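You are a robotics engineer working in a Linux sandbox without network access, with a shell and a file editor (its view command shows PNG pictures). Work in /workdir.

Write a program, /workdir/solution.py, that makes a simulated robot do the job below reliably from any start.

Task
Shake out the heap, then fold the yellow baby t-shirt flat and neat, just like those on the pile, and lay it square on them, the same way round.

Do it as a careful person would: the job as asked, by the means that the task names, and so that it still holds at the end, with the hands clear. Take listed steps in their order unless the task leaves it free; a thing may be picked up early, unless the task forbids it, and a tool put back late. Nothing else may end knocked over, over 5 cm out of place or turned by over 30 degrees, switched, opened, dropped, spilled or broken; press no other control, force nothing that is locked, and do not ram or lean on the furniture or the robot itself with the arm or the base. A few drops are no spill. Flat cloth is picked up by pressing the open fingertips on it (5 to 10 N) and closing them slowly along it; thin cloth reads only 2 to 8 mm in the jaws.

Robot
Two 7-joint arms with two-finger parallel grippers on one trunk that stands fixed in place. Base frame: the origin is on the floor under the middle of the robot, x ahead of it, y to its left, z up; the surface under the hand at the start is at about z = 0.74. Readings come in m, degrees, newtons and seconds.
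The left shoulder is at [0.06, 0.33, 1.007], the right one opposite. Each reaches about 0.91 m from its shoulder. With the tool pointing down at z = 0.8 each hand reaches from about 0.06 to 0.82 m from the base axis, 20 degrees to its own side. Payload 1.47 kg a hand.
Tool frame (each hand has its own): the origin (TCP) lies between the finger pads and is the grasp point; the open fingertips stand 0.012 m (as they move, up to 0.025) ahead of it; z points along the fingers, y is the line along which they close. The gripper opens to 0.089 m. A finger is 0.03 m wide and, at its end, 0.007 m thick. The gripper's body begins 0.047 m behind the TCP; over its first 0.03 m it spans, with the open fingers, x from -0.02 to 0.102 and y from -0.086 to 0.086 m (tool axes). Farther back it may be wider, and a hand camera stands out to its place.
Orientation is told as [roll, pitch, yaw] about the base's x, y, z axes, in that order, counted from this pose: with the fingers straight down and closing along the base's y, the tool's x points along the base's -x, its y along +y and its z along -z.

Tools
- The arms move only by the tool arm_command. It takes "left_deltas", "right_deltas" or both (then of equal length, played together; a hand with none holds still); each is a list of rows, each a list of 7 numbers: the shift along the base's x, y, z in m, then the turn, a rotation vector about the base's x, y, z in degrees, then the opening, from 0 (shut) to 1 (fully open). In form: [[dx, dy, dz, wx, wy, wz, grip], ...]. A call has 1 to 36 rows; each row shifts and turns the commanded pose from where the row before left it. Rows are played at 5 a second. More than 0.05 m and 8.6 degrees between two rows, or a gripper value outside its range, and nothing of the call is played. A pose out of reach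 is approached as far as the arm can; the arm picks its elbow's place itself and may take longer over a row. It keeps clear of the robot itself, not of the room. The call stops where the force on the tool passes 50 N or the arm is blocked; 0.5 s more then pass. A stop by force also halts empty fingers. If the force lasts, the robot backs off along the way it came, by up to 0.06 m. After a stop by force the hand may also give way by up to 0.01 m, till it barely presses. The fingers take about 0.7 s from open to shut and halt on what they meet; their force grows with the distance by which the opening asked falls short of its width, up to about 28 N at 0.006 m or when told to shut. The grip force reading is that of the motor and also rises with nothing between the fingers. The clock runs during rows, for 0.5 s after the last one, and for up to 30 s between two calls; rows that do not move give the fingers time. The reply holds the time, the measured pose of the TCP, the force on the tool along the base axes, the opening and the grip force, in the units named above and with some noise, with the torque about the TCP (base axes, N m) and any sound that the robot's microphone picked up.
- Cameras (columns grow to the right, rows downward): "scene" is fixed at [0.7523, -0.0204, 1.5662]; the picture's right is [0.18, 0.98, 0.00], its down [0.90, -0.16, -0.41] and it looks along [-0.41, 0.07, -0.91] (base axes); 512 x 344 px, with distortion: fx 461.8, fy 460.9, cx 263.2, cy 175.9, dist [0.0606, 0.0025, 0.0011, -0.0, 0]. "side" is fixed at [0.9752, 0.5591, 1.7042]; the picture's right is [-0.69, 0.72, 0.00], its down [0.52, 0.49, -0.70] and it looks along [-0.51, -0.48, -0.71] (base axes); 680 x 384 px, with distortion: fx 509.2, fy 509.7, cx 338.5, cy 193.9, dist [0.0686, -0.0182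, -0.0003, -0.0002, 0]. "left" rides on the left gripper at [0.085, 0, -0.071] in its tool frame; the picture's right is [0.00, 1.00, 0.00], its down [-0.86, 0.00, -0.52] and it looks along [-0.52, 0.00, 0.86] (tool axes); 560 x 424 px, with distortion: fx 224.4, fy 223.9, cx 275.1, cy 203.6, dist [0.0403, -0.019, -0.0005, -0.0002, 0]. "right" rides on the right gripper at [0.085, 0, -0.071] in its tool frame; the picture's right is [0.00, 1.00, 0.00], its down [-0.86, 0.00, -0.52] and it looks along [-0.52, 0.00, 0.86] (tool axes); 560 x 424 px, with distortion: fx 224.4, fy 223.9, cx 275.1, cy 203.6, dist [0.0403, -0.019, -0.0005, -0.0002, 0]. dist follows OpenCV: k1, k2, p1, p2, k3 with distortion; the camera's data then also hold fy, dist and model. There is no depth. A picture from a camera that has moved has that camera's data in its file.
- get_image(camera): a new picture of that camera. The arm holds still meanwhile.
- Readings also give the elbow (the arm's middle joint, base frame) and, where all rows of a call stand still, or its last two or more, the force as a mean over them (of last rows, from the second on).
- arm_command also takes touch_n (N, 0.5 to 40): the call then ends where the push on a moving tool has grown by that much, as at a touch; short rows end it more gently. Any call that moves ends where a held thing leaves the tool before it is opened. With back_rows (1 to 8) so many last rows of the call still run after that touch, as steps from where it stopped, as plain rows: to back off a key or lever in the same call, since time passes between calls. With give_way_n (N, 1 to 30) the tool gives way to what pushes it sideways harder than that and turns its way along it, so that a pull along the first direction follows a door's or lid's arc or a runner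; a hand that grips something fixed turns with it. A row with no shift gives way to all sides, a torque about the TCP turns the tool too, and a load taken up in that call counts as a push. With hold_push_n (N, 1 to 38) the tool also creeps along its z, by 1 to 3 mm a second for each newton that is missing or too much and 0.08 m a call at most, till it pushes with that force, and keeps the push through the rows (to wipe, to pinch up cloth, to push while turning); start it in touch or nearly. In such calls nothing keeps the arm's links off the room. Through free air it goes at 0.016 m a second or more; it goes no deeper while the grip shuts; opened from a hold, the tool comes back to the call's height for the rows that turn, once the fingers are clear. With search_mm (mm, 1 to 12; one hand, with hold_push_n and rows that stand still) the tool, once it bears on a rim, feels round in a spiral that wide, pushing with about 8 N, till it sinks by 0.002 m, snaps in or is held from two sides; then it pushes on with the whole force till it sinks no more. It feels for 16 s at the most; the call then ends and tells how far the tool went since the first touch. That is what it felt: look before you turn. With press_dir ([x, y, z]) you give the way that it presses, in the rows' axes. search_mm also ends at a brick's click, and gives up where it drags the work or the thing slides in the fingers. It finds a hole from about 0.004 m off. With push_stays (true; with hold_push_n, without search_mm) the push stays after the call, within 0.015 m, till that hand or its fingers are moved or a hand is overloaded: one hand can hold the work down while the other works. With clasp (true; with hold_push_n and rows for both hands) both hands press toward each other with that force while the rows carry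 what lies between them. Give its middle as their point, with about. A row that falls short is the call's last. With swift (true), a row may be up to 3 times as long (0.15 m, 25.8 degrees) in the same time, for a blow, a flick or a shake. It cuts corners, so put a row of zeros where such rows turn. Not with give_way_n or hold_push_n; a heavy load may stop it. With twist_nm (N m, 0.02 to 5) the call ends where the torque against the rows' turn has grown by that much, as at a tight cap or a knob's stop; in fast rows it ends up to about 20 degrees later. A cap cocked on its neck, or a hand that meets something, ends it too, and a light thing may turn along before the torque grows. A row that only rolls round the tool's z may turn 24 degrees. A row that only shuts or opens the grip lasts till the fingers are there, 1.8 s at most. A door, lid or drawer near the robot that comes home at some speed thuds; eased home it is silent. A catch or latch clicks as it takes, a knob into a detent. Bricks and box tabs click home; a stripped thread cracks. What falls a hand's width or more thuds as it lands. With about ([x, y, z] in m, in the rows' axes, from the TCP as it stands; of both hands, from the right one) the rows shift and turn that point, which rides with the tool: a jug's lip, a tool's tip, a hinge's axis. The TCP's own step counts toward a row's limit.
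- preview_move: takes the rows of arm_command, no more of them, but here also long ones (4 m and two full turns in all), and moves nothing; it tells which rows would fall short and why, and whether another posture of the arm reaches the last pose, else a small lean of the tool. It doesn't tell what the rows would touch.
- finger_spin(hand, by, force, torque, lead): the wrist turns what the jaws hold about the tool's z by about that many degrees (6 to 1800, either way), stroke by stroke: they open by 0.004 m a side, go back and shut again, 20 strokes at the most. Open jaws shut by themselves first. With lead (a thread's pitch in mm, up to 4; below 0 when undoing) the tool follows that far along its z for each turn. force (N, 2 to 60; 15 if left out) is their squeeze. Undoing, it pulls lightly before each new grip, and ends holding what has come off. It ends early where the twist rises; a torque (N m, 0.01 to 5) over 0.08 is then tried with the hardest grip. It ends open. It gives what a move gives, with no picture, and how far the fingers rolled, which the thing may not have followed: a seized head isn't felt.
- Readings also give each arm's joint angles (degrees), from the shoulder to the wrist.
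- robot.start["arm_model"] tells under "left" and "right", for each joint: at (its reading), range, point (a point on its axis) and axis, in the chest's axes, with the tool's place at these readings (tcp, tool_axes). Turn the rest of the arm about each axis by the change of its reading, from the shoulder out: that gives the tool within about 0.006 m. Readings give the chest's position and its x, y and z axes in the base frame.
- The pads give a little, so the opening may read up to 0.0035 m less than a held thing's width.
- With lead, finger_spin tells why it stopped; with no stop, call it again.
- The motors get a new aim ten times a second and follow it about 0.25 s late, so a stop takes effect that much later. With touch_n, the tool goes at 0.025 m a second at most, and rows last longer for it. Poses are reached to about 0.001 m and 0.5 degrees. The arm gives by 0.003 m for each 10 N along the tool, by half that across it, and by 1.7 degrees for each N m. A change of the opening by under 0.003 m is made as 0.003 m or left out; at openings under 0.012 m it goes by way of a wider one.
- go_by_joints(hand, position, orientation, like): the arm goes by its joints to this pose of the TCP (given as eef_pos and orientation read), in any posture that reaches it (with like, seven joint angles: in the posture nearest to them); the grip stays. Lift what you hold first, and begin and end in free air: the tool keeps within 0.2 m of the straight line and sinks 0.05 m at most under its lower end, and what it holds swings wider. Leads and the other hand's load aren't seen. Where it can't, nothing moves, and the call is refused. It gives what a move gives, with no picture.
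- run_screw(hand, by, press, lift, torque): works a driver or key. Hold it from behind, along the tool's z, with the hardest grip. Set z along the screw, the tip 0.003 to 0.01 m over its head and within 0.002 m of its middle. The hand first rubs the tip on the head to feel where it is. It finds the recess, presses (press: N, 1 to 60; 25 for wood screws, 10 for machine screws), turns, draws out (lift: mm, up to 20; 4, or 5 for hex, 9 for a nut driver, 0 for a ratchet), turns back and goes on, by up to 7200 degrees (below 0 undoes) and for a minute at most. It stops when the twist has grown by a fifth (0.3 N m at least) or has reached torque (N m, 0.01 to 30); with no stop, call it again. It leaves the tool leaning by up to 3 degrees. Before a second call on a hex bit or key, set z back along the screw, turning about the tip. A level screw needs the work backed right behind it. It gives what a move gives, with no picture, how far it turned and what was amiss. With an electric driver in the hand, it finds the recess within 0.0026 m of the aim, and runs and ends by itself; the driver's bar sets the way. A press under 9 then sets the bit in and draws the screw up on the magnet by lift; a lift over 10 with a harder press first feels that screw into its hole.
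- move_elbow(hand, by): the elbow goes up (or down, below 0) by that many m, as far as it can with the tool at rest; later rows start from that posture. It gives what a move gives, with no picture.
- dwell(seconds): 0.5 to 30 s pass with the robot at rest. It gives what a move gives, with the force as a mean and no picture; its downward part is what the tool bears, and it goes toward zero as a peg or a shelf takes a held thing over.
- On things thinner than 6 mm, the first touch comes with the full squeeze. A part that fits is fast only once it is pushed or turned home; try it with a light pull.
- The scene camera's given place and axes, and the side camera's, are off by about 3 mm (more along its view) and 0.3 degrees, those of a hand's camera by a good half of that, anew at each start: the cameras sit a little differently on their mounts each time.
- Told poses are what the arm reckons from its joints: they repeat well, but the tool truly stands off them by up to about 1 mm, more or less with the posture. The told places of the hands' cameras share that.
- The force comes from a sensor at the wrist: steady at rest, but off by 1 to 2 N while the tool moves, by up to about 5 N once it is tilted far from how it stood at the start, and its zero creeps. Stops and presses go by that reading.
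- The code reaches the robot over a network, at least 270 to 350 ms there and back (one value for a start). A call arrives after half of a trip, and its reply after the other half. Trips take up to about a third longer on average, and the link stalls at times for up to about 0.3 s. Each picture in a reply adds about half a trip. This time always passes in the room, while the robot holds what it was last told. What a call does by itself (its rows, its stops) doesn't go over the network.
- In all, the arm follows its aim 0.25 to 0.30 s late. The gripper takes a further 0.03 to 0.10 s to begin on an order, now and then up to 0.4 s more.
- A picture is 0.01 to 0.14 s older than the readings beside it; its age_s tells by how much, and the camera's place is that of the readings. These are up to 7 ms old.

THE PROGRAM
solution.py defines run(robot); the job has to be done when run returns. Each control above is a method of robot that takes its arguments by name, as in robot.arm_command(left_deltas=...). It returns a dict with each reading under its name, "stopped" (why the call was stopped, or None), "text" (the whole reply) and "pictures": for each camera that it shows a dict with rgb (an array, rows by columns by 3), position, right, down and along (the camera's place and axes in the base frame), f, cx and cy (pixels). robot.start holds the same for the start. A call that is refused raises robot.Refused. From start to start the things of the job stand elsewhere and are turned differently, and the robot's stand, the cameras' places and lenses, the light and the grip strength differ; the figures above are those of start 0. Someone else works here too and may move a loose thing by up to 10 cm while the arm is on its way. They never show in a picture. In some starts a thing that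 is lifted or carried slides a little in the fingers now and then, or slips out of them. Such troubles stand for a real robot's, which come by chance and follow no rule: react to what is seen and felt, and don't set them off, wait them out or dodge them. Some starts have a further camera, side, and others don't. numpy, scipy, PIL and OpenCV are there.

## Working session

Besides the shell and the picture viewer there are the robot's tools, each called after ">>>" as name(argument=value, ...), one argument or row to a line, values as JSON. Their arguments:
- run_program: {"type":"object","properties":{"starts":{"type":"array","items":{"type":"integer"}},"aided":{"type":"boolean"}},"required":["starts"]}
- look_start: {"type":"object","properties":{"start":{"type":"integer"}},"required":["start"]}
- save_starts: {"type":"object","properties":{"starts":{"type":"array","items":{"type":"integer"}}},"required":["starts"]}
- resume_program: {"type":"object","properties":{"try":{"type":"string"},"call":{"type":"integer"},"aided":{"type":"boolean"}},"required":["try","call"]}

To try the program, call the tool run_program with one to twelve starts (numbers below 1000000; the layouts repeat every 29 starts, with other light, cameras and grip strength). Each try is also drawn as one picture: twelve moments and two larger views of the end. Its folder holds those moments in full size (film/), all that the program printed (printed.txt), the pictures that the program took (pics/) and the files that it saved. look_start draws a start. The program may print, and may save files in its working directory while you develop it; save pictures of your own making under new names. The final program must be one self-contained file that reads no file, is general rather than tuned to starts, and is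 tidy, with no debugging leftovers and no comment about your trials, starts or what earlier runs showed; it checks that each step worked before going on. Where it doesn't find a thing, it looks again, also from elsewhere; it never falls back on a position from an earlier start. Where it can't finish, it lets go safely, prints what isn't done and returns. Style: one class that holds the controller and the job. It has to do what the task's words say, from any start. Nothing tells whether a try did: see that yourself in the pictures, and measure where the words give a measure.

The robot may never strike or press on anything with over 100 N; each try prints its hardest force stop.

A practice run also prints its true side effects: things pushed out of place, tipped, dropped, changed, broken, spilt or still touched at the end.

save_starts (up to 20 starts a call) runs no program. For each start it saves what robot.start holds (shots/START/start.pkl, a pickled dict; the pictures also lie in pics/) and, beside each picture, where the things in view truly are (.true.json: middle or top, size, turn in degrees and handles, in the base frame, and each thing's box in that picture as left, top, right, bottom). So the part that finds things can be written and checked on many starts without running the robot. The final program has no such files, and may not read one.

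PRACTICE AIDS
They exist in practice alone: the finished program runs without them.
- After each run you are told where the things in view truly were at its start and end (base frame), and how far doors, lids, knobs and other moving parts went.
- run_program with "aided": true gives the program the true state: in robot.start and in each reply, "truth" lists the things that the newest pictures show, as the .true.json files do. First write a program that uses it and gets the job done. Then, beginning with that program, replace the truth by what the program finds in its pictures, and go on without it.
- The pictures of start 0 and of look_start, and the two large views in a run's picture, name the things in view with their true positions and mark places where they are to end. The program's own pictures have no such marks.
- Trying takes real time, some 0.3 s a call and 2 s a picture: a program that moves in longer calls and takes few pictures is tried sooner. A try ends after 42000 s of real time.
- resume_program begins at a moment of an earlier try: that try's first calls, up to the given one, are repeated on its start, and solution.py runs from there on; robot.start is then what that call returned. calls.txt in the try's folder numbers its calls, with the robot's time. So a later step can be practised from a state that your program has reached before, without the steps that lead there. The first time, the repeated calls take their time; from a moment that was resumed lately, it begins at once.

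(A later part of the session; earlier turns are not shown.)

View /workdir/viz/a.jpg

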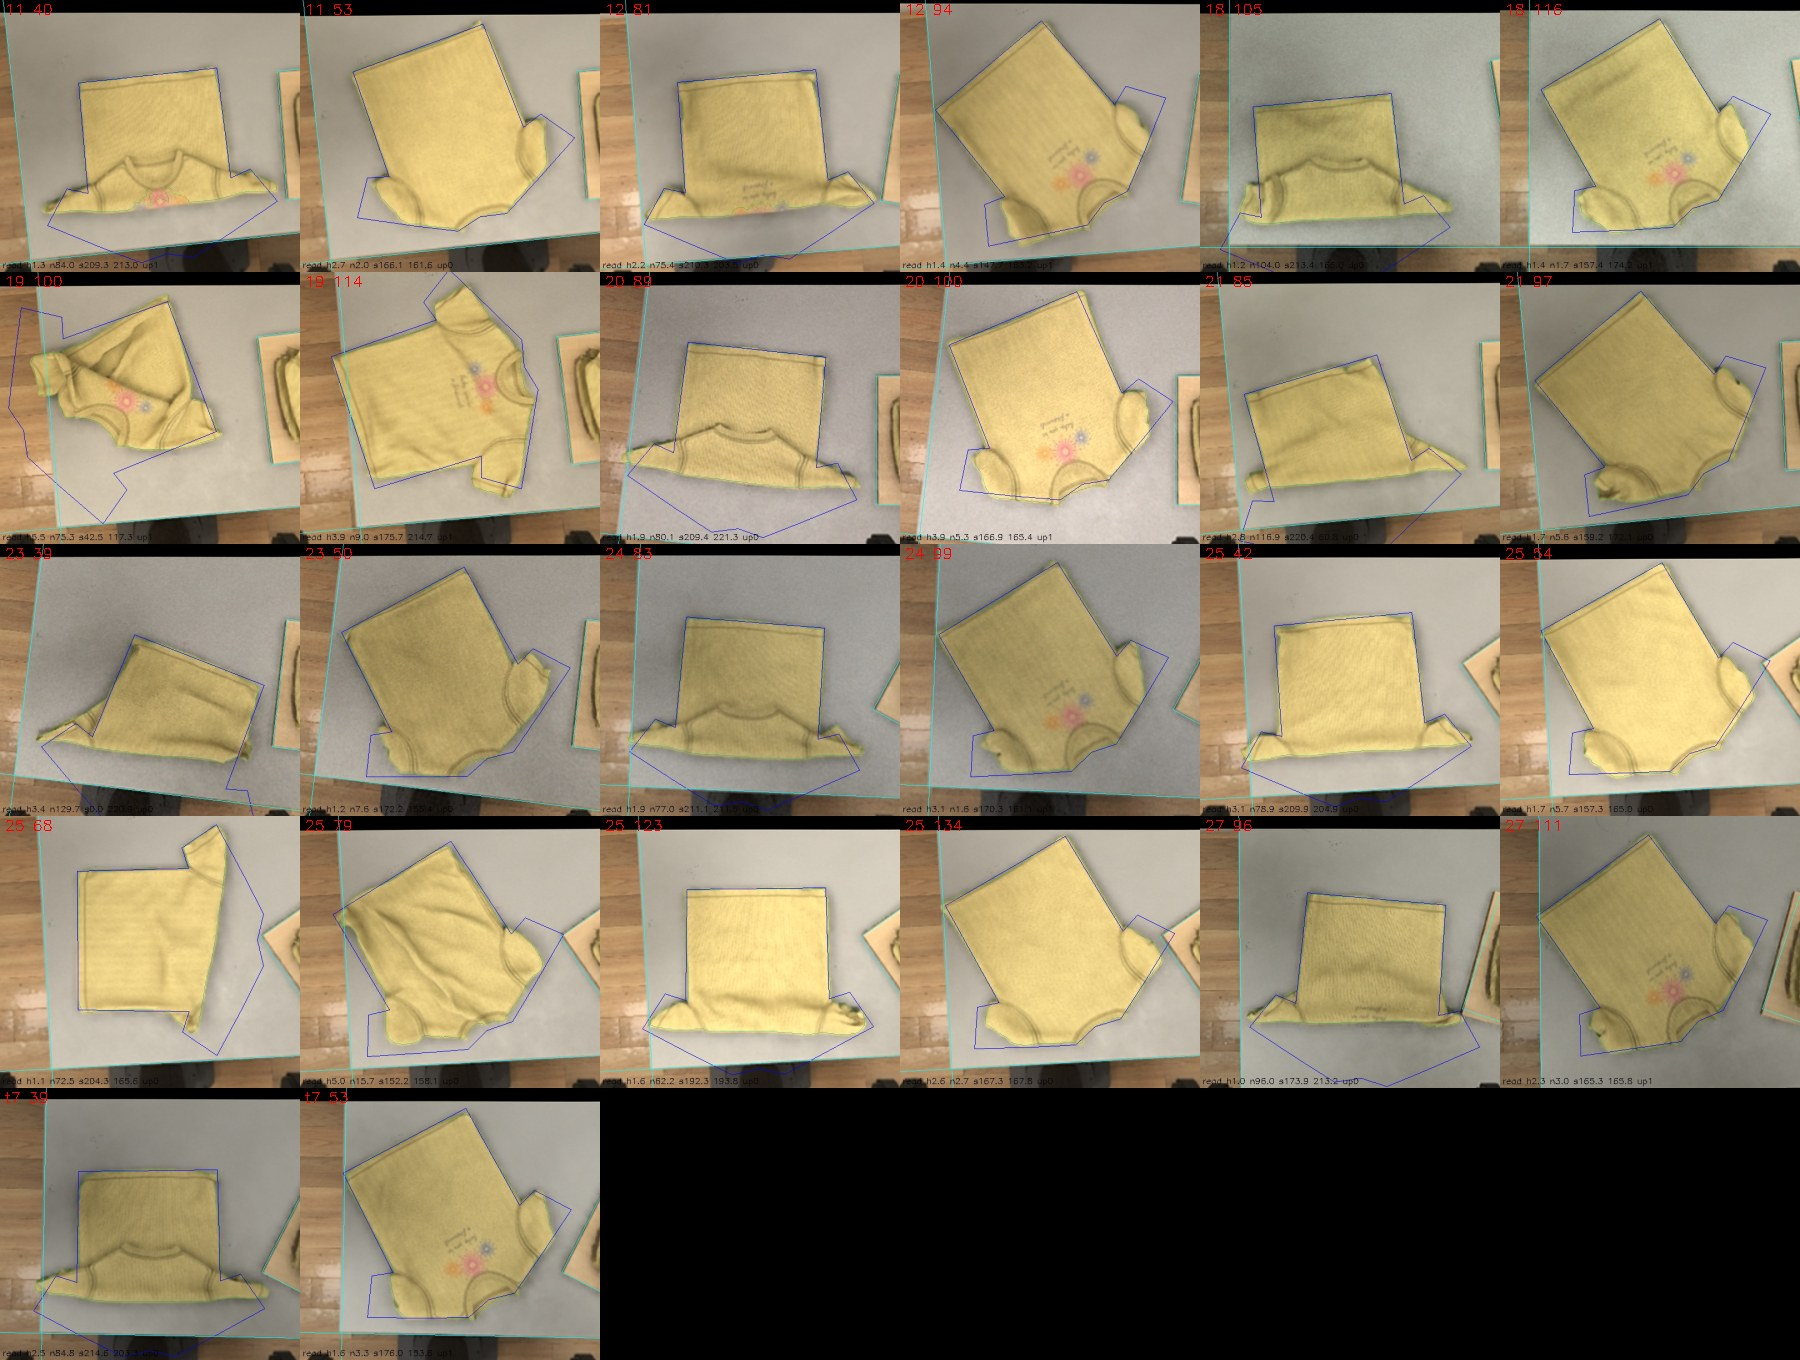

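```bash
cd /workdir; wc dev/core.py; sed -n 1,420p dev/core.py
```

```text
 1084  6968 61358 dev/core.py
"""Shake out a t-shirt, fold it like those on the pile and lay it on them."""
import contextlib
import itertools

import cv2
import numpy as np
from scipy import ndimage, optimize
from scipy.spatial.transform import Rotation

TABLE_Z = 0.74
CLOTH_Z = 0.744
PILE_Z = 0.789
TIME_LIMIT = 1700
TIME_TO_REDO = 700
SHOULDER = {"left": np.array([0.06, 0.33, 1.007]), "right": np.array([0.06, -0.33, 1.007])}
SIDE = {"left": 1, "right": -1}
OTHER = {"left": "right", "right": "left"}
FINGERS_DOWN = np.diag([-1.0, 1.0, -1.0])
CAMERA_AT = np.array([0.085, 0.0, -0.071])
FULL_GAP = 0.089
HELD_GAP = 0.0012
FINGERTIP = 0.025
# Balls (x, y, z, radius in the tool's frame) that cover fingers, body, camera and wrist.
HAND_BALLS = np.array([(0, 0, 0.01, 0.018), (0, 0.04, -0.04, 0.03), (0, -0.04, -0.04, 0.03), (0, 0, -0.09, 0.042),
                       (0.085, 0, -0.078, 0.02), (-0.045, 0, -0.11, 0.022), (0, 0, -0.16, 0.045), (0, 0, -0.24, 0.055)])

# Top view of the table: cell [i, j] lies at GRID_ORIGIN + CELL * (i, j).
CELL = 0.002
GRID_ORIGIN = np.array([0.10, -0.75])
GRID = GRID_ORIGIN + CELL * np.stack(np.mgrid[:420, :720], axis=-1)

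# One half of the flat shirt: (from the hem towards the neck, from the middle outwards).
HEM = (0.0, 0.125)
ARMPIT = (0.200, 0.129)
CUFF_LOW = (0.188, 0.166)
CUFF_TOP = (0.250, 0.208)
SEAM_TOP = (0.300, 0.115)
COLLAR = (0.335, 0.047)
NAPE = (0.324, 0.0)
MIDDLE = (0.167, 0.0)

# A folded shirt: its size, its pink flower from its middle, and the slope of the line of flowers.
PACKET = np.array([0.176, 0.163])
FLOWER = np.array([0.02, 0.0])
FLOWER_SLOPE = 20


class ShirtFolder:
    """Controller and job. A hand's pose is [x, y, z, yaw, tilt about x, tilt about y, grip]."""

    def __init__(self, robot):
        self.robot = robot
        self.state = robot.start
        self.yaw = {hand: self.rough_yaw(hand) for hand in SIDE}
        self.grip = {hand: min(1.0, self.state[hand + "_finger_gap"] / FULL_GAP) for hand in SIDE}
        self.goal, self.holding = {}, set()
        self.edges = []
        self.board = self.pile = self.spot = None
        self.carried = False
        self.ahead = np.array([1.0, 0.0])

    # ---------------------------------------------------------------- geometry

    @staticmethod
    def angle(vector):
        return float(np.degrees(np.arctan2(vector[1], vector[0])))

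    @staticmethod
    def heading(degrees):
        return np.array([np.cos(np.radians(degrees)), np.sin(np.radians(degrees))])

    @staticmethod
    def unit(vector):
        return vector / max(np.linalg.norm(vector), 1e-9)

    @staticmethod
    def left_of(vector):
        return np.array([-vector[1], vector[0]])

    @staticmethod
    def axes(yaw, tilt):
        lean = Rotation.from_rotvec([tilt[0], tilt[1], 0], degrees=True)
        return (lean * Rotation.from_euler("z", yaw, degrees=True)).as_matrix() @ FINGERS_DOWN

    def lean(self, direction, degrees):
        """The tilt that swings the fingertips towards a level direction."""
        return -self.left_of(self.unit(direction[:2])) * degrees

    @staticmethod
    def stretch(hand, tips, along):
        """Distance from shoulder to wrist with the fingers along given directions; the arm is straight at 0.649 m."""
        offset = tips - 0.272 * along - SHOULDER[hand]
        depth = (offset * along).sum(axis=-1)
        return np.hypot(depth, np.linalg.norm(offset - depth[..., None] * along, axis=-1) - 0.076)

    def strain(self, hand, tips, along):
        """By how much the arm would be too straight or too bent, or its wrist too near the trunk."""
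        stretch = self.stretch(hand, tips, along)
        return (stretch - 0.635).clip(0) + 0.3 * (0.27 - stretch).clip(0) + (0.26 - (tips - 0.272 * along)[..., 0]).clip(0)

    def stretch_of_arm(self, hand, point, tilt):
        along = self.axes(0, tilt)[:, 2]
        return self.stretch(hand, point + FINGERTIP * along, along)

    def tilt_to_reach(self, hand, point, direction=None, limit=0.62):
        """The least tilt, outwards or along a given line, with which the hand gets to a point."""
        outwards = (point - SHOULDER[hand])[:2]
        direction = outwards if direction is None else direction * np.sign(direction @ outwards)
        tilts = [self.lean(direction, degrees) for degrees in range(0, 72, 2)]
        return min(tilts, key=lambda tilt: max(self.stretch_of_arm(hand, point, tilt), limit))

    def mid_yaw(self, hand, point):
        """The yaw at which the last joint is in the middle of its range."""
        return self.angle(point[:2] - SHOULDER[hand][:2]) + 180 * SIDE[hand]

    def yaw_for(self, hand, point, camera_side):
        """The yaw within the wrist's range that puts the hand's camera on a given side."""
        middle = self.mid_yaw(hand, point)
        return middle + (self.angle(camera_side) - middle) % 360 - 180

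    def slanted(self, hand, tips, direction, degrees):
        """The tilt that points the fingertips back along a direction of travel, as far as reach and trunk allow."""
        options, onwards = [], np.array([*(0.015 * self.unit(direction)), 0.02])
        for slant in range(degrees, -46, -5):
            for sideways in range(-30, 31, 6):
                tilt = self.lean(-direction, slant) + self.lean(self.left_of(direction), sideways)
                along = self.axes(0, tilt)[:, 2]
                options.append((degrees - slant + 1.2 * abs(sideways) + 4000 * self.strain(hand, tips + onwards, along), tilt))
        return min(options, key=lambda option: option[0])[1]

    def balls(self, pose):
        return pose[:3] + HAND_BALLS[:, :3] @ self.axes(pose[3], pose[4:6]).T

    def headroom(self, pose):
        """How far the hand may sink before its knuckles, body or camera come too near the table."""
        heights = self.balls(pose)[:, 2] - HAND_BALLS[:, 3] - TABLE_Z
        return min(heights[1:3].min(), heights[3:].min() - 0.012)

    @staticmethod
    def gap_between(balls, others):
        return (np.linalg.norm(balls[:, None] - others, axis=2) - HAND_BALLS[:, 3:] - HAND_BALLS[:, 3]).min()

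    def aim(self, hand, tips, along, camera):
        """The waypoint with the fingertips at a point, the fingers along a direction and the camera to a side."""
        tilt = self.lean(along, np.degrees(np.arccos(-along[2])))
        level = Rotation.from_rotvec([-tilt[0], -tilt[1], 0], degrees=True).apply([*camera, 0] - along * (along[:2] @ camera))
        return dict(tips=tips, tilt=tilt, yaw=self.yaw_for(hand, tips, level))

    def on_shirt(self, frame, points):
        """Shirt coordinates to table coordinates; a frame is [x, y, heading] of the hem's middle."""
        up = self.heading(frame[2])
        return frame[:2] + np.asarray(points) @ np.array([up, self.left_of(up)])

    def in_frame(self, frame, points):
        up = self.heading(frame[2])
        return (points - frame[:2]) @ np.array([up, self.left_of(up)]).T

    # ------------------------------------------------------------------ motion

    def position(self, hand):
        return np.array(self.state[hand + "_eef_pos"])

    def rough_yaw(self, hand):
        """The yaw with its full turns, as the last joint tells it."""
        return self.mid_yaw(hand, self.position(hand)) + SIDE[hand] * self.state[hand + "_joint angles"][6]

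    def pose(self, hand):
        turn = Rotation.from_euler("xyz", self.state[hand + "_orientation"], degrees=True)
        up = turn.apply([0, 0, 1])
        tilt = self.unit(np.cross([0, 0, 1], up)) * np.degrees(np.arccos(np.clip(up[2], -1, 1)))
        yaw = (Rotation.from_rotvec(-tilt, degrees=True) * turn).as_rotvec(degrees=True)[2]
        yaw += 360 * round((self.yaw[hand] - yaw) / 360)
        return np.array([*self.position(hand), yaw, *tilt[:2], self.grip[hand]])

    def fingertips(self, hand):
        pose = self.pose(hand)
        return pose[:3] + FINGERTIP * self.axes(0, pose[4:6])[:, 2]

    def next_pose(self, hand, pose, at=None, tips=None, by=None, yaw=None, tilt=None, grip=None, rows=1):
        pose = pose.copy()
        if at is not None or tips is not None:
            pose[:3] = tips if at is None else at
        if by is not None:
            pose[:3] += by
        if yaw is not None:
            pose[3] = yaw
        if tilt is not None:
            pose[4:6] = self.tilt_to_reach(hand, pose[:3]) if isinstance(tilt, str) else tilt
        if tips is not None:
            pose[:3] -= FINGERTIP * self.axes(0, pose[4:6])[:, 2]
        if grip is not None:
            pose[6] = grip
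        pose[2] -= min(0, self.headroom(pose))
        return pose, rows

    @staticmethod
    def steps(start, end, step, rows=1):
        """The poses of the hands after each of the rows that take them from start to end."""
        change = end - start
        turn = (abs(change[:, 3]) + np.linalg.norm(change[:, 4:6], axis=1)).max()
        count = max(rows, np.linalg.norm(change[:, :3], axis=1).max() / step, turn / (20 if step > 0.05 else 8))
        return list(np.linspace(start, end, int(np.ceil(count - 1e-6)) + 1)[1:])

    def plan(self, ways, step):
        path = [np.array([self.pose(hand) for hand in ways])]
        for index in range(max(map(len, ways.values()))):
            goals, rows = zip(*[self.next_pose(hand, last, **(way[index] if index < len(way) else {}))
                                for (hand, way), last in zip(ways.items(), path[-1])])
            path += self.steps(path[-1], np.array(goals), step, max(rows))
        return path

    def clearance(self, ways):
        """The gap between the two hands, all along the way."""
        poses, gaps = {hand: self.pose(hand) for hand in SIDE}, []
        for moment in self.plan(ways, 0.02):
            poses.update(zip(ways, moment))
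            gaps.append(self.gap_between(*map(self.balls, poses.values())))
        return np.array(gaps)

    def move(self, ways, step=0.045, **options):
        """Take one or both hands through their waypoints (arguments of next_pose) in step."""
        gaps = self.clearance(ways)
        if gaps.min() < min(0, gaps[0] - 0.003):
            raise RuntimeError("the hands would meet")
        start, *rest = self.plan(ways, step)
        self.goal.update(zip(ways, rest[-1]))
        if step > 0.05:
            options["swift"] = True
        for _ in range(8):
            lead = self.steps(start, rest[0], step)[:-1]
            part = np.array([start, *lead, *rest][:37])
            for hand, poses in zip(ways, part.swapaxes(0, 1)):
                options[hand + "_deltas"] = [self.row(a, b) for a, b in zip(poses, poses[1:])]
            self.state = self.robot.arm_command(**options)
            fell_short, reached = "out of reach" in self.state["text"], len(part) - 1
            if fell_short or self.state["stopped"]:
                misses = np.linalg.norm(part[::-1, :, :3] - [self.position(hand) for hand in ways], axis=2)
                reached -= misses.sum(axis=1).argmin()
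            for hand, pose in zip(ways, part[reached]):
                self.yaw[hand], self.grip[hand] = pose[3], pose[6]
            self.check_hold()
            if self.state["stopped"]:
                if "touch_n" in options:
                    return
                raise RuntimeError("the arm was stopped: " + self.state["stopped"])
            start, rest = part[reached], rest[max(fell_short, reached - len(lead)):]
            if not rest:
                return
            if fell_short:
                start, rest = np.array([self.pose(hand) for hand in ways]), rest[len(rest) // 3:]

    def shortfall(self, hand):
        return np.linalg.norm(self.position(hand) - self.goal[hand][:3])

    def easy_posture(self, hand, pose):
        """Rough joint angles for a pose, with no joint near its end."""
        twist = np.clip(SIDE[hand] * (pose[3] - self.mid_yaw(hand, pose)), -170, 170)
        return np.array([-SIDE[hand] * self.angle(pose[:3] - SHOULDER[hand]), 0, 0, 110, 0, 80, twist])

    def wound_up(self, hand):
        off = abs(self.state[hand + "_joint angles"] - self.easy_posture(hand, self.pose(hand)))
        return off[::2].max() > 75

    def change_posture(self, hand, pose):
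        turn = Rotation.from_matrix(self.axes(pose[3], pose[4:6]) @ FINGERS_DOWN)
        try:
            self.state = self.robot.go_by_joints(hand=hand, position=pose[:3].tolist(),
                                                 orientation=turn.as_euler("xyz", degrees=True).tolist(),
                                                 like=self.easy_posture(hand, pose).tolist())
        except self.robot.Refused:
            return
        self.yaw[hand] = self.rough_yaw(hand)

    def in_turn(self, ways):
        """The ways timed so that the hands keep clear of each other: together, one after the other, or roundabout."""
        def timings(ways):
            yield ways
            for first in ways if len(ways) == 2 else ():
                yield {first: ways[first], OTHER[first]: [{}] * len(ways[first]) + ways[OTHER[first]]}

        def after(first, then):
            count = max(map(len, first.values()))
            return {hand: (first[hand] + [{}] * count)[:count] + then[hand] for hand in then}

        options = list(timings(ways))
        if not self.holding and len(ways) == 2:
            apart = self.unit((self.position("left") - self.position("right")) * [1, 1, 0])
            parting = {hand: [dict(by=0.025 * side * apart)] for hand, side in SIDE.items()}
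            options += [after(parting, timing) for timing in timings(ways)]
            options += [after(out, timing) for out in timings({hand: self.parking(hand) for hand in SIDE})
                        for timing in timings(ways)]
        margins = []
        for option in options:
            gaps = self.clearance(option)
            margins.append(gaps.min())
            if gaps.min() > min(0.03, gaps[0] - 0.002, gaps[-1] - 0.002):
                break
        return options[np.argmax(margins)]

    def travel(self, ways, step=0.10):
        """Move through free air; an empty arm that falls short, or has wound up its shoulder, changes its posture."""
        self.move(self.in_turn(ways), step)
        for hand in sorted(ways, key=lambda hand: -SIDE[hand] * self.goal[hand][1]):
            apart = np.linalg.norm(self.goal[hand][:3] - self.position(OTHER[hand])) > 0.3
            unwind = self.wound_up(hand) and self.position(hand)[2] > 0.95
            if hand not in self.holding and apart and (unwind or self.shortfall(hand) > 0.03):
                self.change_posture(hand, self.goal[hand])

    def row(self, start, end):
        turn = Rotation.from_matrix(self.axes(end[3], end[4:6]) @ self.axes(start[3], start[4:6]).T)
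        return np.r_[end[:3] - start[:3], turn.as_rotvec(degrees=True), np.clip(end[6], 0, 1)].tolist()

    def check_hold(self):
        for hand in self.holding:
            if self.state[hand + "_finger_gap"] < HELD_GAP:
                raise RuntimeError(f"the {hand} hand holds no cloth")

    def parking(self, hand):
        """Waypoints up and out to the hand's own side."""
        here = self.position(hand)
        there = np.array([0.38, 0.45 * SIDE[hand] + (0 if self.spot is None else self.spot[1] / 2), 1.02])
        way = [dict(at=[*here[:2], 0.90])] if here[2] < 0.86 else []
        return way + [dict(at=there, yaw=225 * SIDE[hand], tilt=(0, 0))]

    def pinch_poses(self, hand, point, line, gap, top, either_way):
        """Poses just over a point with both fingertips level and the jaws about square to a line, easiest first."""
        options = []
        for skew in (0, 12, -12, 25, -25):
            for turned in (0, 180) if either_way else (0,):
                camera_side = self.heading(self.angle(line) + skew + turned)
                yaw = self.yaw_for(hand, point, camera_side)
                for lean in range(-18, 55, 6):
                    tilt = self.lean(camera_side, lean)
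                    along = self.axes(0, tilt)[:, 2]
                    tips = np.array([*point, top + 0.015 * np.linalg.norm(along[:2])]) - 0.002 * along
                    stretch = max(self.stretch(hand, tips + depth * along, along) for depth in (-0.04, 0.005))
                    if abs(yaw - self.mid_yaw(hand, point)) < 157 and stretch < 0.642:
                        options.append((lean ** 2 + 3 * skew ** 2 + 2 * turned,
                                        np.array([*(tips - FINGERTIP * along), yaw, *tilt, gap / FULL_GAP])))
        return sorted(options, key=lambda option: option[0])

    def plan_pinch(self, grasps, top=CLOTH_Z, either_way=True):
        """How awkward grasps (hand -> point, side for the camera, opening) are, and the easiest poses for them."""
        choices = []
        for hand, (point, line, gap) in grasps.items():
            for normal, offset in self.edges:
                point = point - normal * max(0, point @ normal + 0.008 - offset)
            choices.append([(cost, pose, self.balls(pose)) for cost, pose in self.pinch_poses(hand, point, line, gap, top, either_way)])
        for choice in sorted(itertools.product(*choices), key=lambda choice: sum(option[0] for option in choice)):
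            costs, poses, balls = zip(*choice)
            if len(balls) == 1 or (self.gap_between(*balls) > 0.008 and np.linalg.norm(balls[0][-1] - balls[1][-1]) > 0.19):
                return sum(costs), dict(zip(grasps, poses))
        return np.inf, None

    def pinch(self, grasps, top=CLOTH_Z, drift=(0, 0), either_way=True):
        """Press the open fingertips on the cloth and close them along it, drifting so that one finger stays put."""
        _, poses = self.plan_pinch(grasps, top, either_way)
        if poses is None:
            raise RuntimeError("the hands cannot get at the cloth")
        over = {hand: self.parking(hand) for hand in SIDE if hand not in self.holding}
        for hand, pose in poses.items():
            over[hand] = [dict(at=pose[:3] - 0.07 * self.axes(0, pose[4:6])[:, 2], yaw=pose[3], tilt=pose[4:6], grip=pose[6])]
        self.travel(over)
        self.move({hand: [dict(at=pose[:3], yaw=pose[3], tilt=pose[4:6], grip=pose[6], rows=4)] for hand, pose in poses.items()})
        if max(map(self.shortfall, grasps)) > 0.015:
            raise RuntimeError("the cloth is out of reach")
        self.move({hand: [dict(rows=3), dict(grip=0.016 / FULL_GAP, by=[*np.multiply(drift, gap / 2 - 0.006), 0], rows=4),
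                          dict(grip=0.0)] for hand, (_, _, gap) in grasps.items()}, hold_push_n=7.0)
        self.holding |= set(grasps)
        self.check_hold()

    def release(self, hands, gap, away=(0, 0)):
        """Open the jaws and draw the fingers out of the cloth."""
        self.holding -= set(hands)
        inwards = 0.012 * np.sign(0.45 - np.mean([self.position(hand)[0] for hand in hands]))
        self.move({hand: [dict(grip=gap / FULL_GAP, rows=2), dict(by=[*away, 0.02], rows=2), dict(by=[inwards, 0, 0.06], rows=2)]
                   for hand in hands})

    def hold_edge(self, middle, height, heading, slant, width, near="left"):
        """A waypoint with the hands on the corners of an edge, and how awkward it is. The fingers slant towards
        the heading as nearly as reach allows; the near hand leans away to leave room for the other arm."""
        way, far = self.heading(heading), OTHER[near]
        across = self.left_of(way)
        lean, roll = np.meshgrid(np.arange(-15, 58, 3), np.arange(-60, 71, 2), indexing="ij")
        forwards, sideways = np.cos(np.radians(lean)) * np.sin(np.radians(roll)), np.sin(np.radians(lean))
        along = np.dstack([forwards[..., None] * way - sideways[..., None] * across, -np.sqrt(1 - forwards ** 2 - sideways ** 2)])
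        tips = {hand: np.array([*(middle + across * side * width / 2), height]) for hand, side in ((near, 1), (far, -1))}
        cost = {hand: (roll - slant) ** 2 + 0.7 * lean ** 2 + 1e6 * self.strain(hand, tips[hand], along) for hand in tips}
        beside_far_arm = SIDE[near] * self.left_of(self.unit((tips[far] - SHOULDER[far])[:2]))
        cost[near] += 3e5 * (0.15 - (tips[near] - 0.272 * along - SHOULDER[far])[..., :2] @ beside_far_arm).clip(0) ** 2
        too_close = lean[:, :1] < lean[:, 0] + np.interp(width, [0.13, 0.21, 0.24], [30, 0, -9])
        both = cost[near].min(axis=1)[:, None] + cost[far].min(axis=1) + 1e9 * too_close
        rows = np.unravel_index(both.argmin(), both.shape)
        return {hand: self.aim(hand, tips[hand], along[row, cost[hand][row].argmin()], -across)
                for hand, row in zip(tips, rows)}, both.min()

    def edge_grasps(self, middle, up, width, gap, near="left"):
        """Grasps on the two corners of an edge that runs across the shirt."""
        far = self.left_of(up)
        return {near: (middle - far * width / 2, far, gap), OTHER[near]: (middle + far * width / 2, far, gap)}

    def move_both(self, waypoints, **options):
        return self.move({hand: [point[hand] for point in waypoints] for hand in SIDE}, **options)

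    # ------------------------------------------------------------------ vision

    @staticmethod
    def pixels(picture, points):
        offset = points - picture["position"]
        depth = np.maximum(offset @ picture["along"], 1e-3)
        x, y = offset @ picture["right"] / depth, offset @ picture["down"] / depth
        k1, k2, p1, p2, k3 = picture.get("dist", np.zeros(5))
        r2 = np.minimum(x * x + y * y, 3.0)
        scale = 1 + r2 * (k1 + r2 * (k2 + r2 * k3))
        u = x * scale + 2 * p1 * x * y + p2 * (r2 + 2 * x * x)
        v = y * scale + p1 * (r2 + 2 * y * y) + 2 * p2 * x * y
        return picture["f"] * u + picture["cx"], picture.get("fy", picture["f"]) * v + picture["cy"]

    def top_view(self, picture, height=CLOTH_Z):
        """Sort what a hand camera shows above its fingertips by colour, on a level plane."""
```

```bash
cd /workdir; sed -n 420,760p dev/core.py
```

```text
        """Sort what a hand camera shows above its fingertips by colour, on a level plane."""
        rgb = picture["rgb"][:int(picture["cy"] + 0.11 * picture["f"])]
        logs = np.log(cv2.GaussianBlur(rgb.astype(np.float32), (0, 0), 0.7) + 6)
        colour = np.dstack([logs[..., 0] - logs[..., 1], logs[..., 1] - logs[..., 2], logs[..., 1]])
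        greys = colour[(abs(colour[..., 0]) < 0.25) & (abs(colour[..., 1]) < 0.25) & (colour[..., 2] > 4.2)]
        if len(greys) < 500:
            raise RuntimeError("the table is not in the picture")
        for radius in (0.12, 0.06, 0.04):
            grey = np.median(greys, axis=0)
            greys = greys[np.linalg.norm((greys - grey)[:, :2], axis=1) < radius]
        u, v = self.pixels(picture, np.dstack([GRID, np.full(GRID.shape[:2], height)]))
        seen = (u > 1) & (u < rgb.shape[1] - 2) & (v > 1) & (v < rgb.shape[0] - 2)
        flat = cv2.remap(colour - grey, u.astype(np.float32), v.astype(np.float32), cv2.INTER_LINEAR)
        red, yellow, light = np.moveaxis(flat, 2, 0)
        cloth = seen & (yellow > 0.19) & (red < 0.38 * yellow) & (light > -1.3)
        cloth = ndimage.binary_opening(cloth, iterations=1)
        pink = seen & (red > 0.16) & (red > 1.1 * yellow) & ndimage.binary_dilation(cloth, iterations=12)
        cloth = ndimage.binary_fill_holes(ndimage.binary_closing(cloth | pink, iterations=2))
        return dict(eye=np.array(picture["position"]), seen=seen, cloth=cloth, red=red, yellow=yellow, light=light,
                    table=seen & (np.hypot(red, yellow) < 0.08) & (light > -0.6),
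                    wood=seen & ~cloth & (red > 0.07) & (red > 0.42 * yellow),
                    pink=pink)

    def look(self, hand, point, height, camera_side=(1.0, 0.0), lean=14):
        """Bring a hand's camera over a point, the other hand out of the way, and take a picture."""
        yaw, tilt = self.yaw_for(hand, point, camera_side), self.lean(np.array(camera_side), lean)
        at = np.array([*point, TABLE_Z + height]) - self.axes(yaw, tilt) @ CAMERA_AT
        ways = {hand: [dict(at=at, yaw=yaw, tilt=tilt, grip=1.0)]}
        if OTHER[hand] not in self.holding:
            ways[OTHER[hand]] = self.parking(OTHER[hand])
        self.travel({name: way + [dict(rows=1)] for name, way in ways.items()})
        return self.picture(hand)

    def picture(self, hand):
        return self.robot.get_image(camera=hand)["pictures"][hand]

    @staticmethod
    def blobs(mask, least_area):
        labels, count = ndimage.label(mask)
        areas = np.bincount(labels.ravel())[1:] * CELL ** 2
        return [labels == index + 1 for index in np.argsort(-areas) if areas[index] >= least_area]

    @staticmethod
    def sample(field, points):
        return ndimage.map_coordinates(field, np.moveaxis((points - GRID_ORIGIN) / CELL, -1, 0), order=1, mode="nearest")

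    @staticmethod
    def distance_field(mask):
        """Distance from the outline: negative inside, positive outside."""
        outside = ndimage.distance_transform_edt(~mask) - 0.5
        inside = ndimage.distance_transform_edt(mask) - 0.5
        return CELL * np.where(mask, -inside, outside)

    @staticmethod
    def along_line(corners, spacing=0.01):
        corners = np.asarray(corners, float)
        return np.vstack([np.linspace(a, b, max(2, int(np.linalg.norm(b - a) / spacing)), endpoint=False)
                          for a, b in zip(corners, corners[1:])] + [corners[-1:]])

    def nearer_hand(self, point):
        return min(SIDE, key=lambda hand: np.linalg.norm(point - SHOULDER[hand][:2]))

    # ------------------------------------------------------------------ survey

    def find_pile(self, view):
        """The yellow thing that has a rim of wood all round it."""
        for blob in self.blobs(view["cloth"], 0.012):
            rim = ndimage.binary_dilation(blob, iterations=5) & ~blob & view["seen"]
            if view["wood"][rim].mean() > 0.4 and view["pink"][blob].any():
                return blob
        return None

    def find_print(self, view, cloth):
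        """Where the pink flower is, and the way to the collar: the blue flower is on its left."""
        inner = ndimage.binary_erosion(cloth, iterations=6)
        blue = GRID[inner & (view["yellow"] < 0.15) & (view["red"] < 0.1)]
        pink = GRID[inner & view["pink"]]
        if len(blue) == 0 or len(pink) == 0:
            return None
        return np.median(pink, axis=0), self.left_of(np.median(pink, axis=0) - np.median(blue, axis=0))

    def measure_pile(self, near):
        """Look straight down on the pile: its board, middle and heading."""
        for _ in range(3):
            picture = self.look(self.nearer_hand(near), near, 0.42)
            view = self.top_view(picture, TABLE_Z + 0.04)
            pile = self.find_pile(view)
            if pile is None:
                return False
            last, near = near, GRID[pile].mean(axis=0)
            if np.linalg.norm(near - last) < 0.035:
                break
        low = self.top_view(picture, TABLE_Z + 0.009)
        stacks = self.blobs(ndimage.binary_opening(low["seen"] & ~low["table"], iterations=3), 0.02)
        if not stacks:
            return False
        stack = max(stacks, key=lambda blob: (blob & pile).sum())
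        self.board = cv2.boxPoints(cv2.minAreaRect(GRID[stack].astype(np.float32) * 1000)) / 1000
        flowers = self.find_print(view, pile)
        if flowers is None:
            return False
        rough = flowers[1]
        up = max((self.unit(self.board[i] - self.board[i - 1]) for i in range(4)), key=lambda d: d @ rough)
        axes = np.array([up, self.left_of(up)])
        low_ends, high_ends = np.percentile(GRID[pile] @ axes.T, [0.3, 99.7], axis=0)
        self.pile = np.array([*((low_ends + high_ends) / 2 @ axes), self.angle(up)])
        return True

    def locate_board(self, picture):
        """The pile's frame in which the board's outline best parts wood from table, and how well it does."""
        view = self.top_view(picture, TABLE_Z + 0.009)
        rings = [(ndimage.gaussian_filter(view[name].astype(np.float32), 1.5), scale)
                 for name, scale in (("cloth", 0.5), ("wood", 0.95), ("table", 1.03))]
        outline = self.along_line(self.in_frame(self.pile, np.vstack([self.board, self.board[:1]])), 0.012)

        def best(frame, shifts, turns):
            shifts = np.stack(np.meshgrid(shifts, shifts), axis=-1).reshape(-1, 1, 2)
            trials = []
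            for turn in turns:
                cloth, wood, table = (self.sample(field, shifts + self.on_shirt(frame + [0, 0, turn], outline * scale))
                                      for field, scale in rings)
                fit = (wood * table).mean(axis=1) * cloth.mean(axis=1)
                trials.append((fit.max(), frame + [*shifts[fit.argmax(), 0], turn]))
            return max(trials, key=lambda trial: trial[0])

        _, frame = best(self.pile, np.arange(-0.115, 0.116, 0.005), range(-30, 31, 3))
        return best(frame, np.arange(-0.005, 0.0051, 0.001), np.arange(-3, 3.1, 0.5))

    def follow_pile(self, picture, least=0.0):
        """Take note, and tell, if the board has moved since the pile was measured."""
        fit, frame = self.locate_board(picture)
        board = self.on_shirt(frame, self.in_frame(self.pile, self.board))
        moved = fit > 0.2 and np.linalg.norm(board - self.board, axis=1).max() > least
        if moved:
            self.pile, self.board = frame, board
        return moved

    def find_edges(self, views):
        """The table's straight edges, as (outward normal, offset)."""
        border, normals = [], []
        for view in views:
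            top = view["table"] | ndimage.binary_dilation(view["cloth"], iterations=6) | (self.room(GRID)[1] < 0.02)
            top = ndimage.binary_opening(ndimage.binary_closing(top, iterations=2), iterations=4)
            line = top & ~ndimage.binary_erosion(top) & ndimage.binary_erosion(view["seen"], iterations=8)
            slope = np.dstack(np.gradient(ndimage.gaussian_filter(top.astype(float), 3)))[line]
            border.append(GRID[line])
            normals.append(-slope / np.linalg.norm(slope, axis=1, keepdims=True).clip(1e-9))
        border, normals = np.vstack(border), np.vstack(normals)

        def best_line(degrees):
            normal = self.heading(degrees)
            facing = (normals @ normal > 0.95) & ((border - self.pile[:2]) @ normal > 0.08)
            offsets = np.sort(border[facing] @ normal)
            support = np.searchsorted(offsets, offsets + 0.005) - np.arange(len(offsets))
            return (support.max(), normal, offsets[support.argmax()] + 0.003) if len(offsets) else (0, normal, 0)

        lines = max(([best_line(turn + quarter) for quarter in (0, 90, 180, 270)] for turn in np.arange(-45, 45, 0.5)),
                    key=lambda four: sum(line[0] for line in four))
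        self.ahead = lines[0][1]
        self.edges = [(normal, offset) for support, normal, offset in lines if support * CELL > 0.12]

    def room(self, points):
        """How far points lie from the table's edges, and from the board."""
        edge = np.min([offset - points @ normal for normal, offset in self.edges] + [np.ones(points.shape[:-1])], axis=0)
        middle = self.board.mean(axis=0)
        sides = [(self.board[i] + self.board[i - 1]) / 2 - middle for i in range(2)]
        beyond = np.stack([abs((points - middle) @ self.unit(side)) - np.linalg.norm(side) for side in sides], -1)
        return edge, np.linalg.norm(beyond.clip(0), axis=-1) + beyond.max(axis=-1).clip(None, 0)

    def choose_spot(self):
        """The middle of the place, between the table's edge and the board, where the shirt has most room."""
        across = self.left_of(self.ahead)
        depth = max([0.52] + [0.225 - offset for normal, offset in self.edges if normal @ self.ahead < -0.9])
        spots = depth * self.ahead + np.arange(-0.3, 0.3, 0.005)[:, None] * across
        area = np.array([a * self.ahead + b * across for a in np.linspace(-0.15, 0.15, 7)
                         for b in np.linspace(-0.18, 0.18, 9)])
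        edge, board = self.room(spots[:, None] + area)
        clearance = np.minimum(edge.min(axis=1) + 0.015, board.min(axis=1)).clip(None, 0.05)
        self.spot = spots[(clearance - 0.1 * abs(spots[:, 1])).argmax()]

    def survey(self):
        views = []
        for point in ([0.50, -0.15], [0.50, -0.35], [0.35, -0.15], [0.50, 0.25]):
            point = np.array(point)
            views.append(self.top_view(self.look(self.nearer_hand(point), point, 0.48)))
            pile = self.find_pile(views[-1])
            if pile is not None and self.measure_pile(GRID[pile].mean(axis=0) * 0.92 + point * 0.08):
                break
        else:
            raise RuntimeError("the pile was not found")
        point = np.array([0.39, self.pile[1] + 0.4])
        views.append(self.top_view(self.look(self.nearer_hand(point), point, 0.48)))
        self.find_edges(views)
        self.choose_spot()

    def shirt_in(self, view):
        """The largest yellow thing that is not the pile."""
        at_pile_top = GRID + (view["eye"][:2] - GRID) * (PILE_Z - CLOTH_Z) / (view["eye"][2] - CLOTH_Z)
        loose = view["cloth"] & (self.room(GRID)[1] > -0.008) & (self.room(at_pile_top)[1] > -0.008)
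        blobs = self.blobs(ndimage.binary_opening(loose, iterations=2), 0.004)
        if not blobs:
            return None
        return loose & ndimage.binary_dilation(blobs[0], iterations=4)

    def find_shirt(self):
        """Look until the whole shirt is in view; returns its mask, or None, and the view."""
        point, height = self.spot - 0.02 * self.ahead, 0.48
        elsewhere = [self.spot + shift for shift in ([0, 0.2], [0.15, 0], [-0.1, 0], [0, -0.2])]
        for attempt in range(6):
            picture = self.look(self.nearer_hand(point), point, height)
            if self.follow_pile(picture, 0.025):
                self.choose_spot()
            view = self.top_view(picture)
            shirt = self.shirt_in(view)
            if shirt is None:
                point, height = elsewhere[attempt % 4], 0.5
                continue
            if view["seen"][ndimage.binary_dilation(shirt, iterations=4)].all() or attempt >= 2:
                return shirt, view
            point, height = (GRID[shirt].min(axis=0) + GRID[shirt].max(axis=0)) / 2, min(height + 0.05, 0.52)
        return None, view

    # --------------------------------------------------------------- unfolding

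    def misfit(self, field, frame, corners):
        """Signed distances of a line of the flat shirt from the outline that is seen."""
        return self.sample(field, self.on_shirt(frame, self.along_line(corners)))

    def fit_hem(self, field):
        """The frame in which the shirt's lower part best fits the outline, and the mean misfit."""
        lower = [(0.13, 0.128), HEM, (0.0, -HEM[1]), (0.13, -0.128)]
        line = self.along_line(lower)
        inner = np.array([(u, v) for u in (0.03, 0.08, 0.13) for v in (-0.1, -0.05, 0, 0.05, 0.1)])
        outer = np.array([(u, v) for u in (0.0, 0.015, 0.03, 0.05) for v in (-0.15, 0.15)])
        border = GRID[(field > -CELL) & (field < 0)][::2]
        trials = []
        for degrees in range(0, 360, 4):
            turned = [self.on_shirt(np.array([0, 0, degrees]), points) for points in (line, inner, outer)]
            on, within, beside = [self.sample(field, border[:, None] + points) for points in turned]
            cost = sum(miss.clip(0, 0.025).mean(axis=1) for miss in (abs(on), within + 0.01, 0.01 - beside))
            trials.append((cost.min(), *border[cost.argmin()], degrees))
        frame = optimize.least_squares(lambda frame: self.misfit(field, frame, lower), min(trials)[1:],
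                                       loss="soft_l1", f_scale=0.003, x_scale=[0.01, 0.01, 3]).x
        return frame, abs(self.misfit(field, frame, lower)).mean()

    def rim(self, shirt):
        """The points of the outline, and how blunt it is at each: 0.25 at a square corner, 0.5 along a straight edge."""
        points = GRID[shirt & ~ndimage.binary_erosion(shirt)]
        return points, self.sample(ndimage.gaussian_filter(shirt.astype(float), 0.022 / CELL), points).clip(0.25)

    def grasp_at(self, shirt, end, direction=0):
        """A grasp just inside a point of the outline and off the board: where, which way the end points, and the opening."""
        points = GRID[shirt]
        outwards = self.unit(end - points[np.linalg.norm(points - end, axis=1) < 0.05].mean(axis=0))
        places = end - np.arange(0.019, 0.04, 0.003)[:, None] * outwards
        return places[self.room(places)[1].clip(None, 0.022).argmax()], self.unit(outwards + direction), 0.052

    def tip(self, shirt, direction, sharpness=0.05):
        """A grasp on the outermost end of the cloth in a direction, with a liking for sharp corners."""
        rim, bluntness = self.rim(shirt)
        return self.grasp_at(shirt, rim[(rim @ direction - sharpness * bluntness).argmax()], direction)

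    def shake(self, direction=(0, 0)):
        """Jerk the hanging cloth down and up, flapping it along a direction."""
        jerk = np.array([*np.multiply(direction, 0.06), -0.08])
        self.move({hand: [dict(by=jerk), {}, dict(by=-jerk), {}] * 2 + [{}] for hand in self.holding}, step=0.15)

    def hang_and_trail(self, hand):
        """Shake the cloth out from one hand, then trail it over the table towards that hand's side."""
        side = self.left_of(self.ahead) * SIDE[hand]
        start = self.spot - 0.12 * side
        here = self.position(hand)
        top = np.array([*self.spot, TABLE_Z + 0.54])
        self.travel({hand: [dict(at=[*(here[:2] + self.spot) / 2, TABLE_Z + 0.25], tilt="reach"),
                            dict(at=top, tilt="reach", yaw=self.yaw_for(hand, top, side))],
                     OTHER[hand]: self.parking(OTHER[hand])[-1:]}, step=0.07)
        self.shake()
        self.move({hand: [dict(at=[*start, TABLE_Z + 0.46], tilt="reach"), {},
                          dict(at=[*(start + 0.17 * side), TABLE_Z + 0.27], tilt="reach"),
                          dict(at=[*(start + 0.35 * side), TABLE_Z + 0.15], tilt=(0, 0))]})

    def take_far_end(self, hand, sharpness):
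        """With the free hand, pinch the end of the cloth that trails farthest from the holding one."""
        side = self.left_of(self.ahead) * SIDE[hand]
        for _ in range(2):
            shirt = self.shirt_in(self.top_view(self.look(hand, self.spot + 0.08 * side, 0.34, side, 4)))
            if shirt is not None:
                return self.pinch({hand: self.tip(shirt, side, sharpness)})
            self.move({OTHER[hand]: [dict(by=[*0.03 * side, -0.07])]})
        raise RuntimeError("the trailing cloth was not found")

    def pull_taut(self, widest):
        """Part the hands until the cloth between them is taut; returns how wide it is then held."""
        span = self.fingertips("left") - self.fingertips("right")
        stretch = np.clip((widest - np.linalg.norm(span)) / 2, 0.002, 0.11)
        self.move({hand: [dict(by=self.unit(span) * side * stretch)] for hand, side in SIDE.items()}, touch_n=1.8)
        self.move({hand: [dict(by=self.unit(span) * side * -0.003)] for hand, side in SIDE.items()})
        return np.linalg.norm(self.fingertips("left") - self.fingertips("right"))

    def spread(self):
        """Lift the shirt by the two ends that are held, stretch it, shake it and draw it out towards the robot."""
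        left, right = self.fingertips("left")[:2], self.fingertips("right")[:2]
        width, across = max(np.linalg.norm(left - right) - 0.02, 0.2), self.left_of(self.ahead)
        turn = (self.angle(across) - self.angle(left - right) + 180) % 360 - 180

        def held_at(middle, height, askew=0):
            half = self.heading(self.angle(across) - askew) * width / 2
            return {hand: dict(tips=np.array([*(middle + side * half), TABLE_Z + height]), tilt="reach")
                    for hand, side in SIDE.items()}

        way = [held_at((left + right) / 2 * rest + (self.spot - 0.04 * self.ahead) * (1 - rest), height, askew * turn)
               for rest, height, askew in ((0.5, 0.15, 0.9), (0.15, 0.30, 0.45), (0, 0.44, 0))]
        for hand, side in SIDE.items():
            now, yaw = self.pose(hand)[3], self.yaw_for(hand, way[-1][hand]["tips"], across * side)
            yaw -= 180 * side * ((yaw - now - turn) * side > 120)
            way[1][hand]["yaw"], way[2][hand]["yaw"] = now + 0.55 * (yaw - now), yaw
        self.move_both(way, step=0.06)
        width = self.pull_taut(0.45)
        self.shake(-self.ahead)
        self.move_both([held_at(self.spot + depth * self.ahead, height) for depth, height in
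                        ((0.14, 0.275), (0.14, 0.275), (0.015, 0.125), (-0.09, 0.03), (-0.13, 0.014))])
        self.release(SIDE, 0.03, -0.015 * self.ahead)

    def lay_by_hem(self, seen):
        """Shake the shirt from the corners of its hem and draw it out flat. Turned to the left it keeps its face,
        turned to the right it comes to lie on the other; where that turn is too far, it is first laid straight."""
        frame, straight = seen["frame"], self.angle(self.ahead)
        if seen["face_up"] and frame[2] < 225:
            near, last = "right", straight + 90
        else:
            near, last = "left", straight + (20 if seen["face_up"] else 86)
        facing = 90 - 90 * SIDE[near]
        first = facing + frame[2] - 180
        middle = self.spot - [np.clip(0.25 * self.spot[1], 0.02, 0.05), np.clip(0.4 * self.spot[1], -0.015, self.room(self.spot)[1] - 0.19)]
        hem, width = self.on_shirt(frame, (0.014, 0)), 0.216
        self.pinch(self.edge_grasps(hem, -self.heading(first), width, 0.045, near), either_way=False)

        aloft, way = self.spot - 0.04 * self.ahead, self.heading(last)
        self.move_both([self.hold_edge(hem * rest + aloft * (1 - rest), TABLE_Z + height, facing + askew * (first - facing), 0,
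                                       width - 0.005, near)[0]
                        for rest, height, askew in ((0.5, 0.15, 0.9), (0.15, 0.30, 0.45), (0, 0.42, 0))], step=0.06)
```

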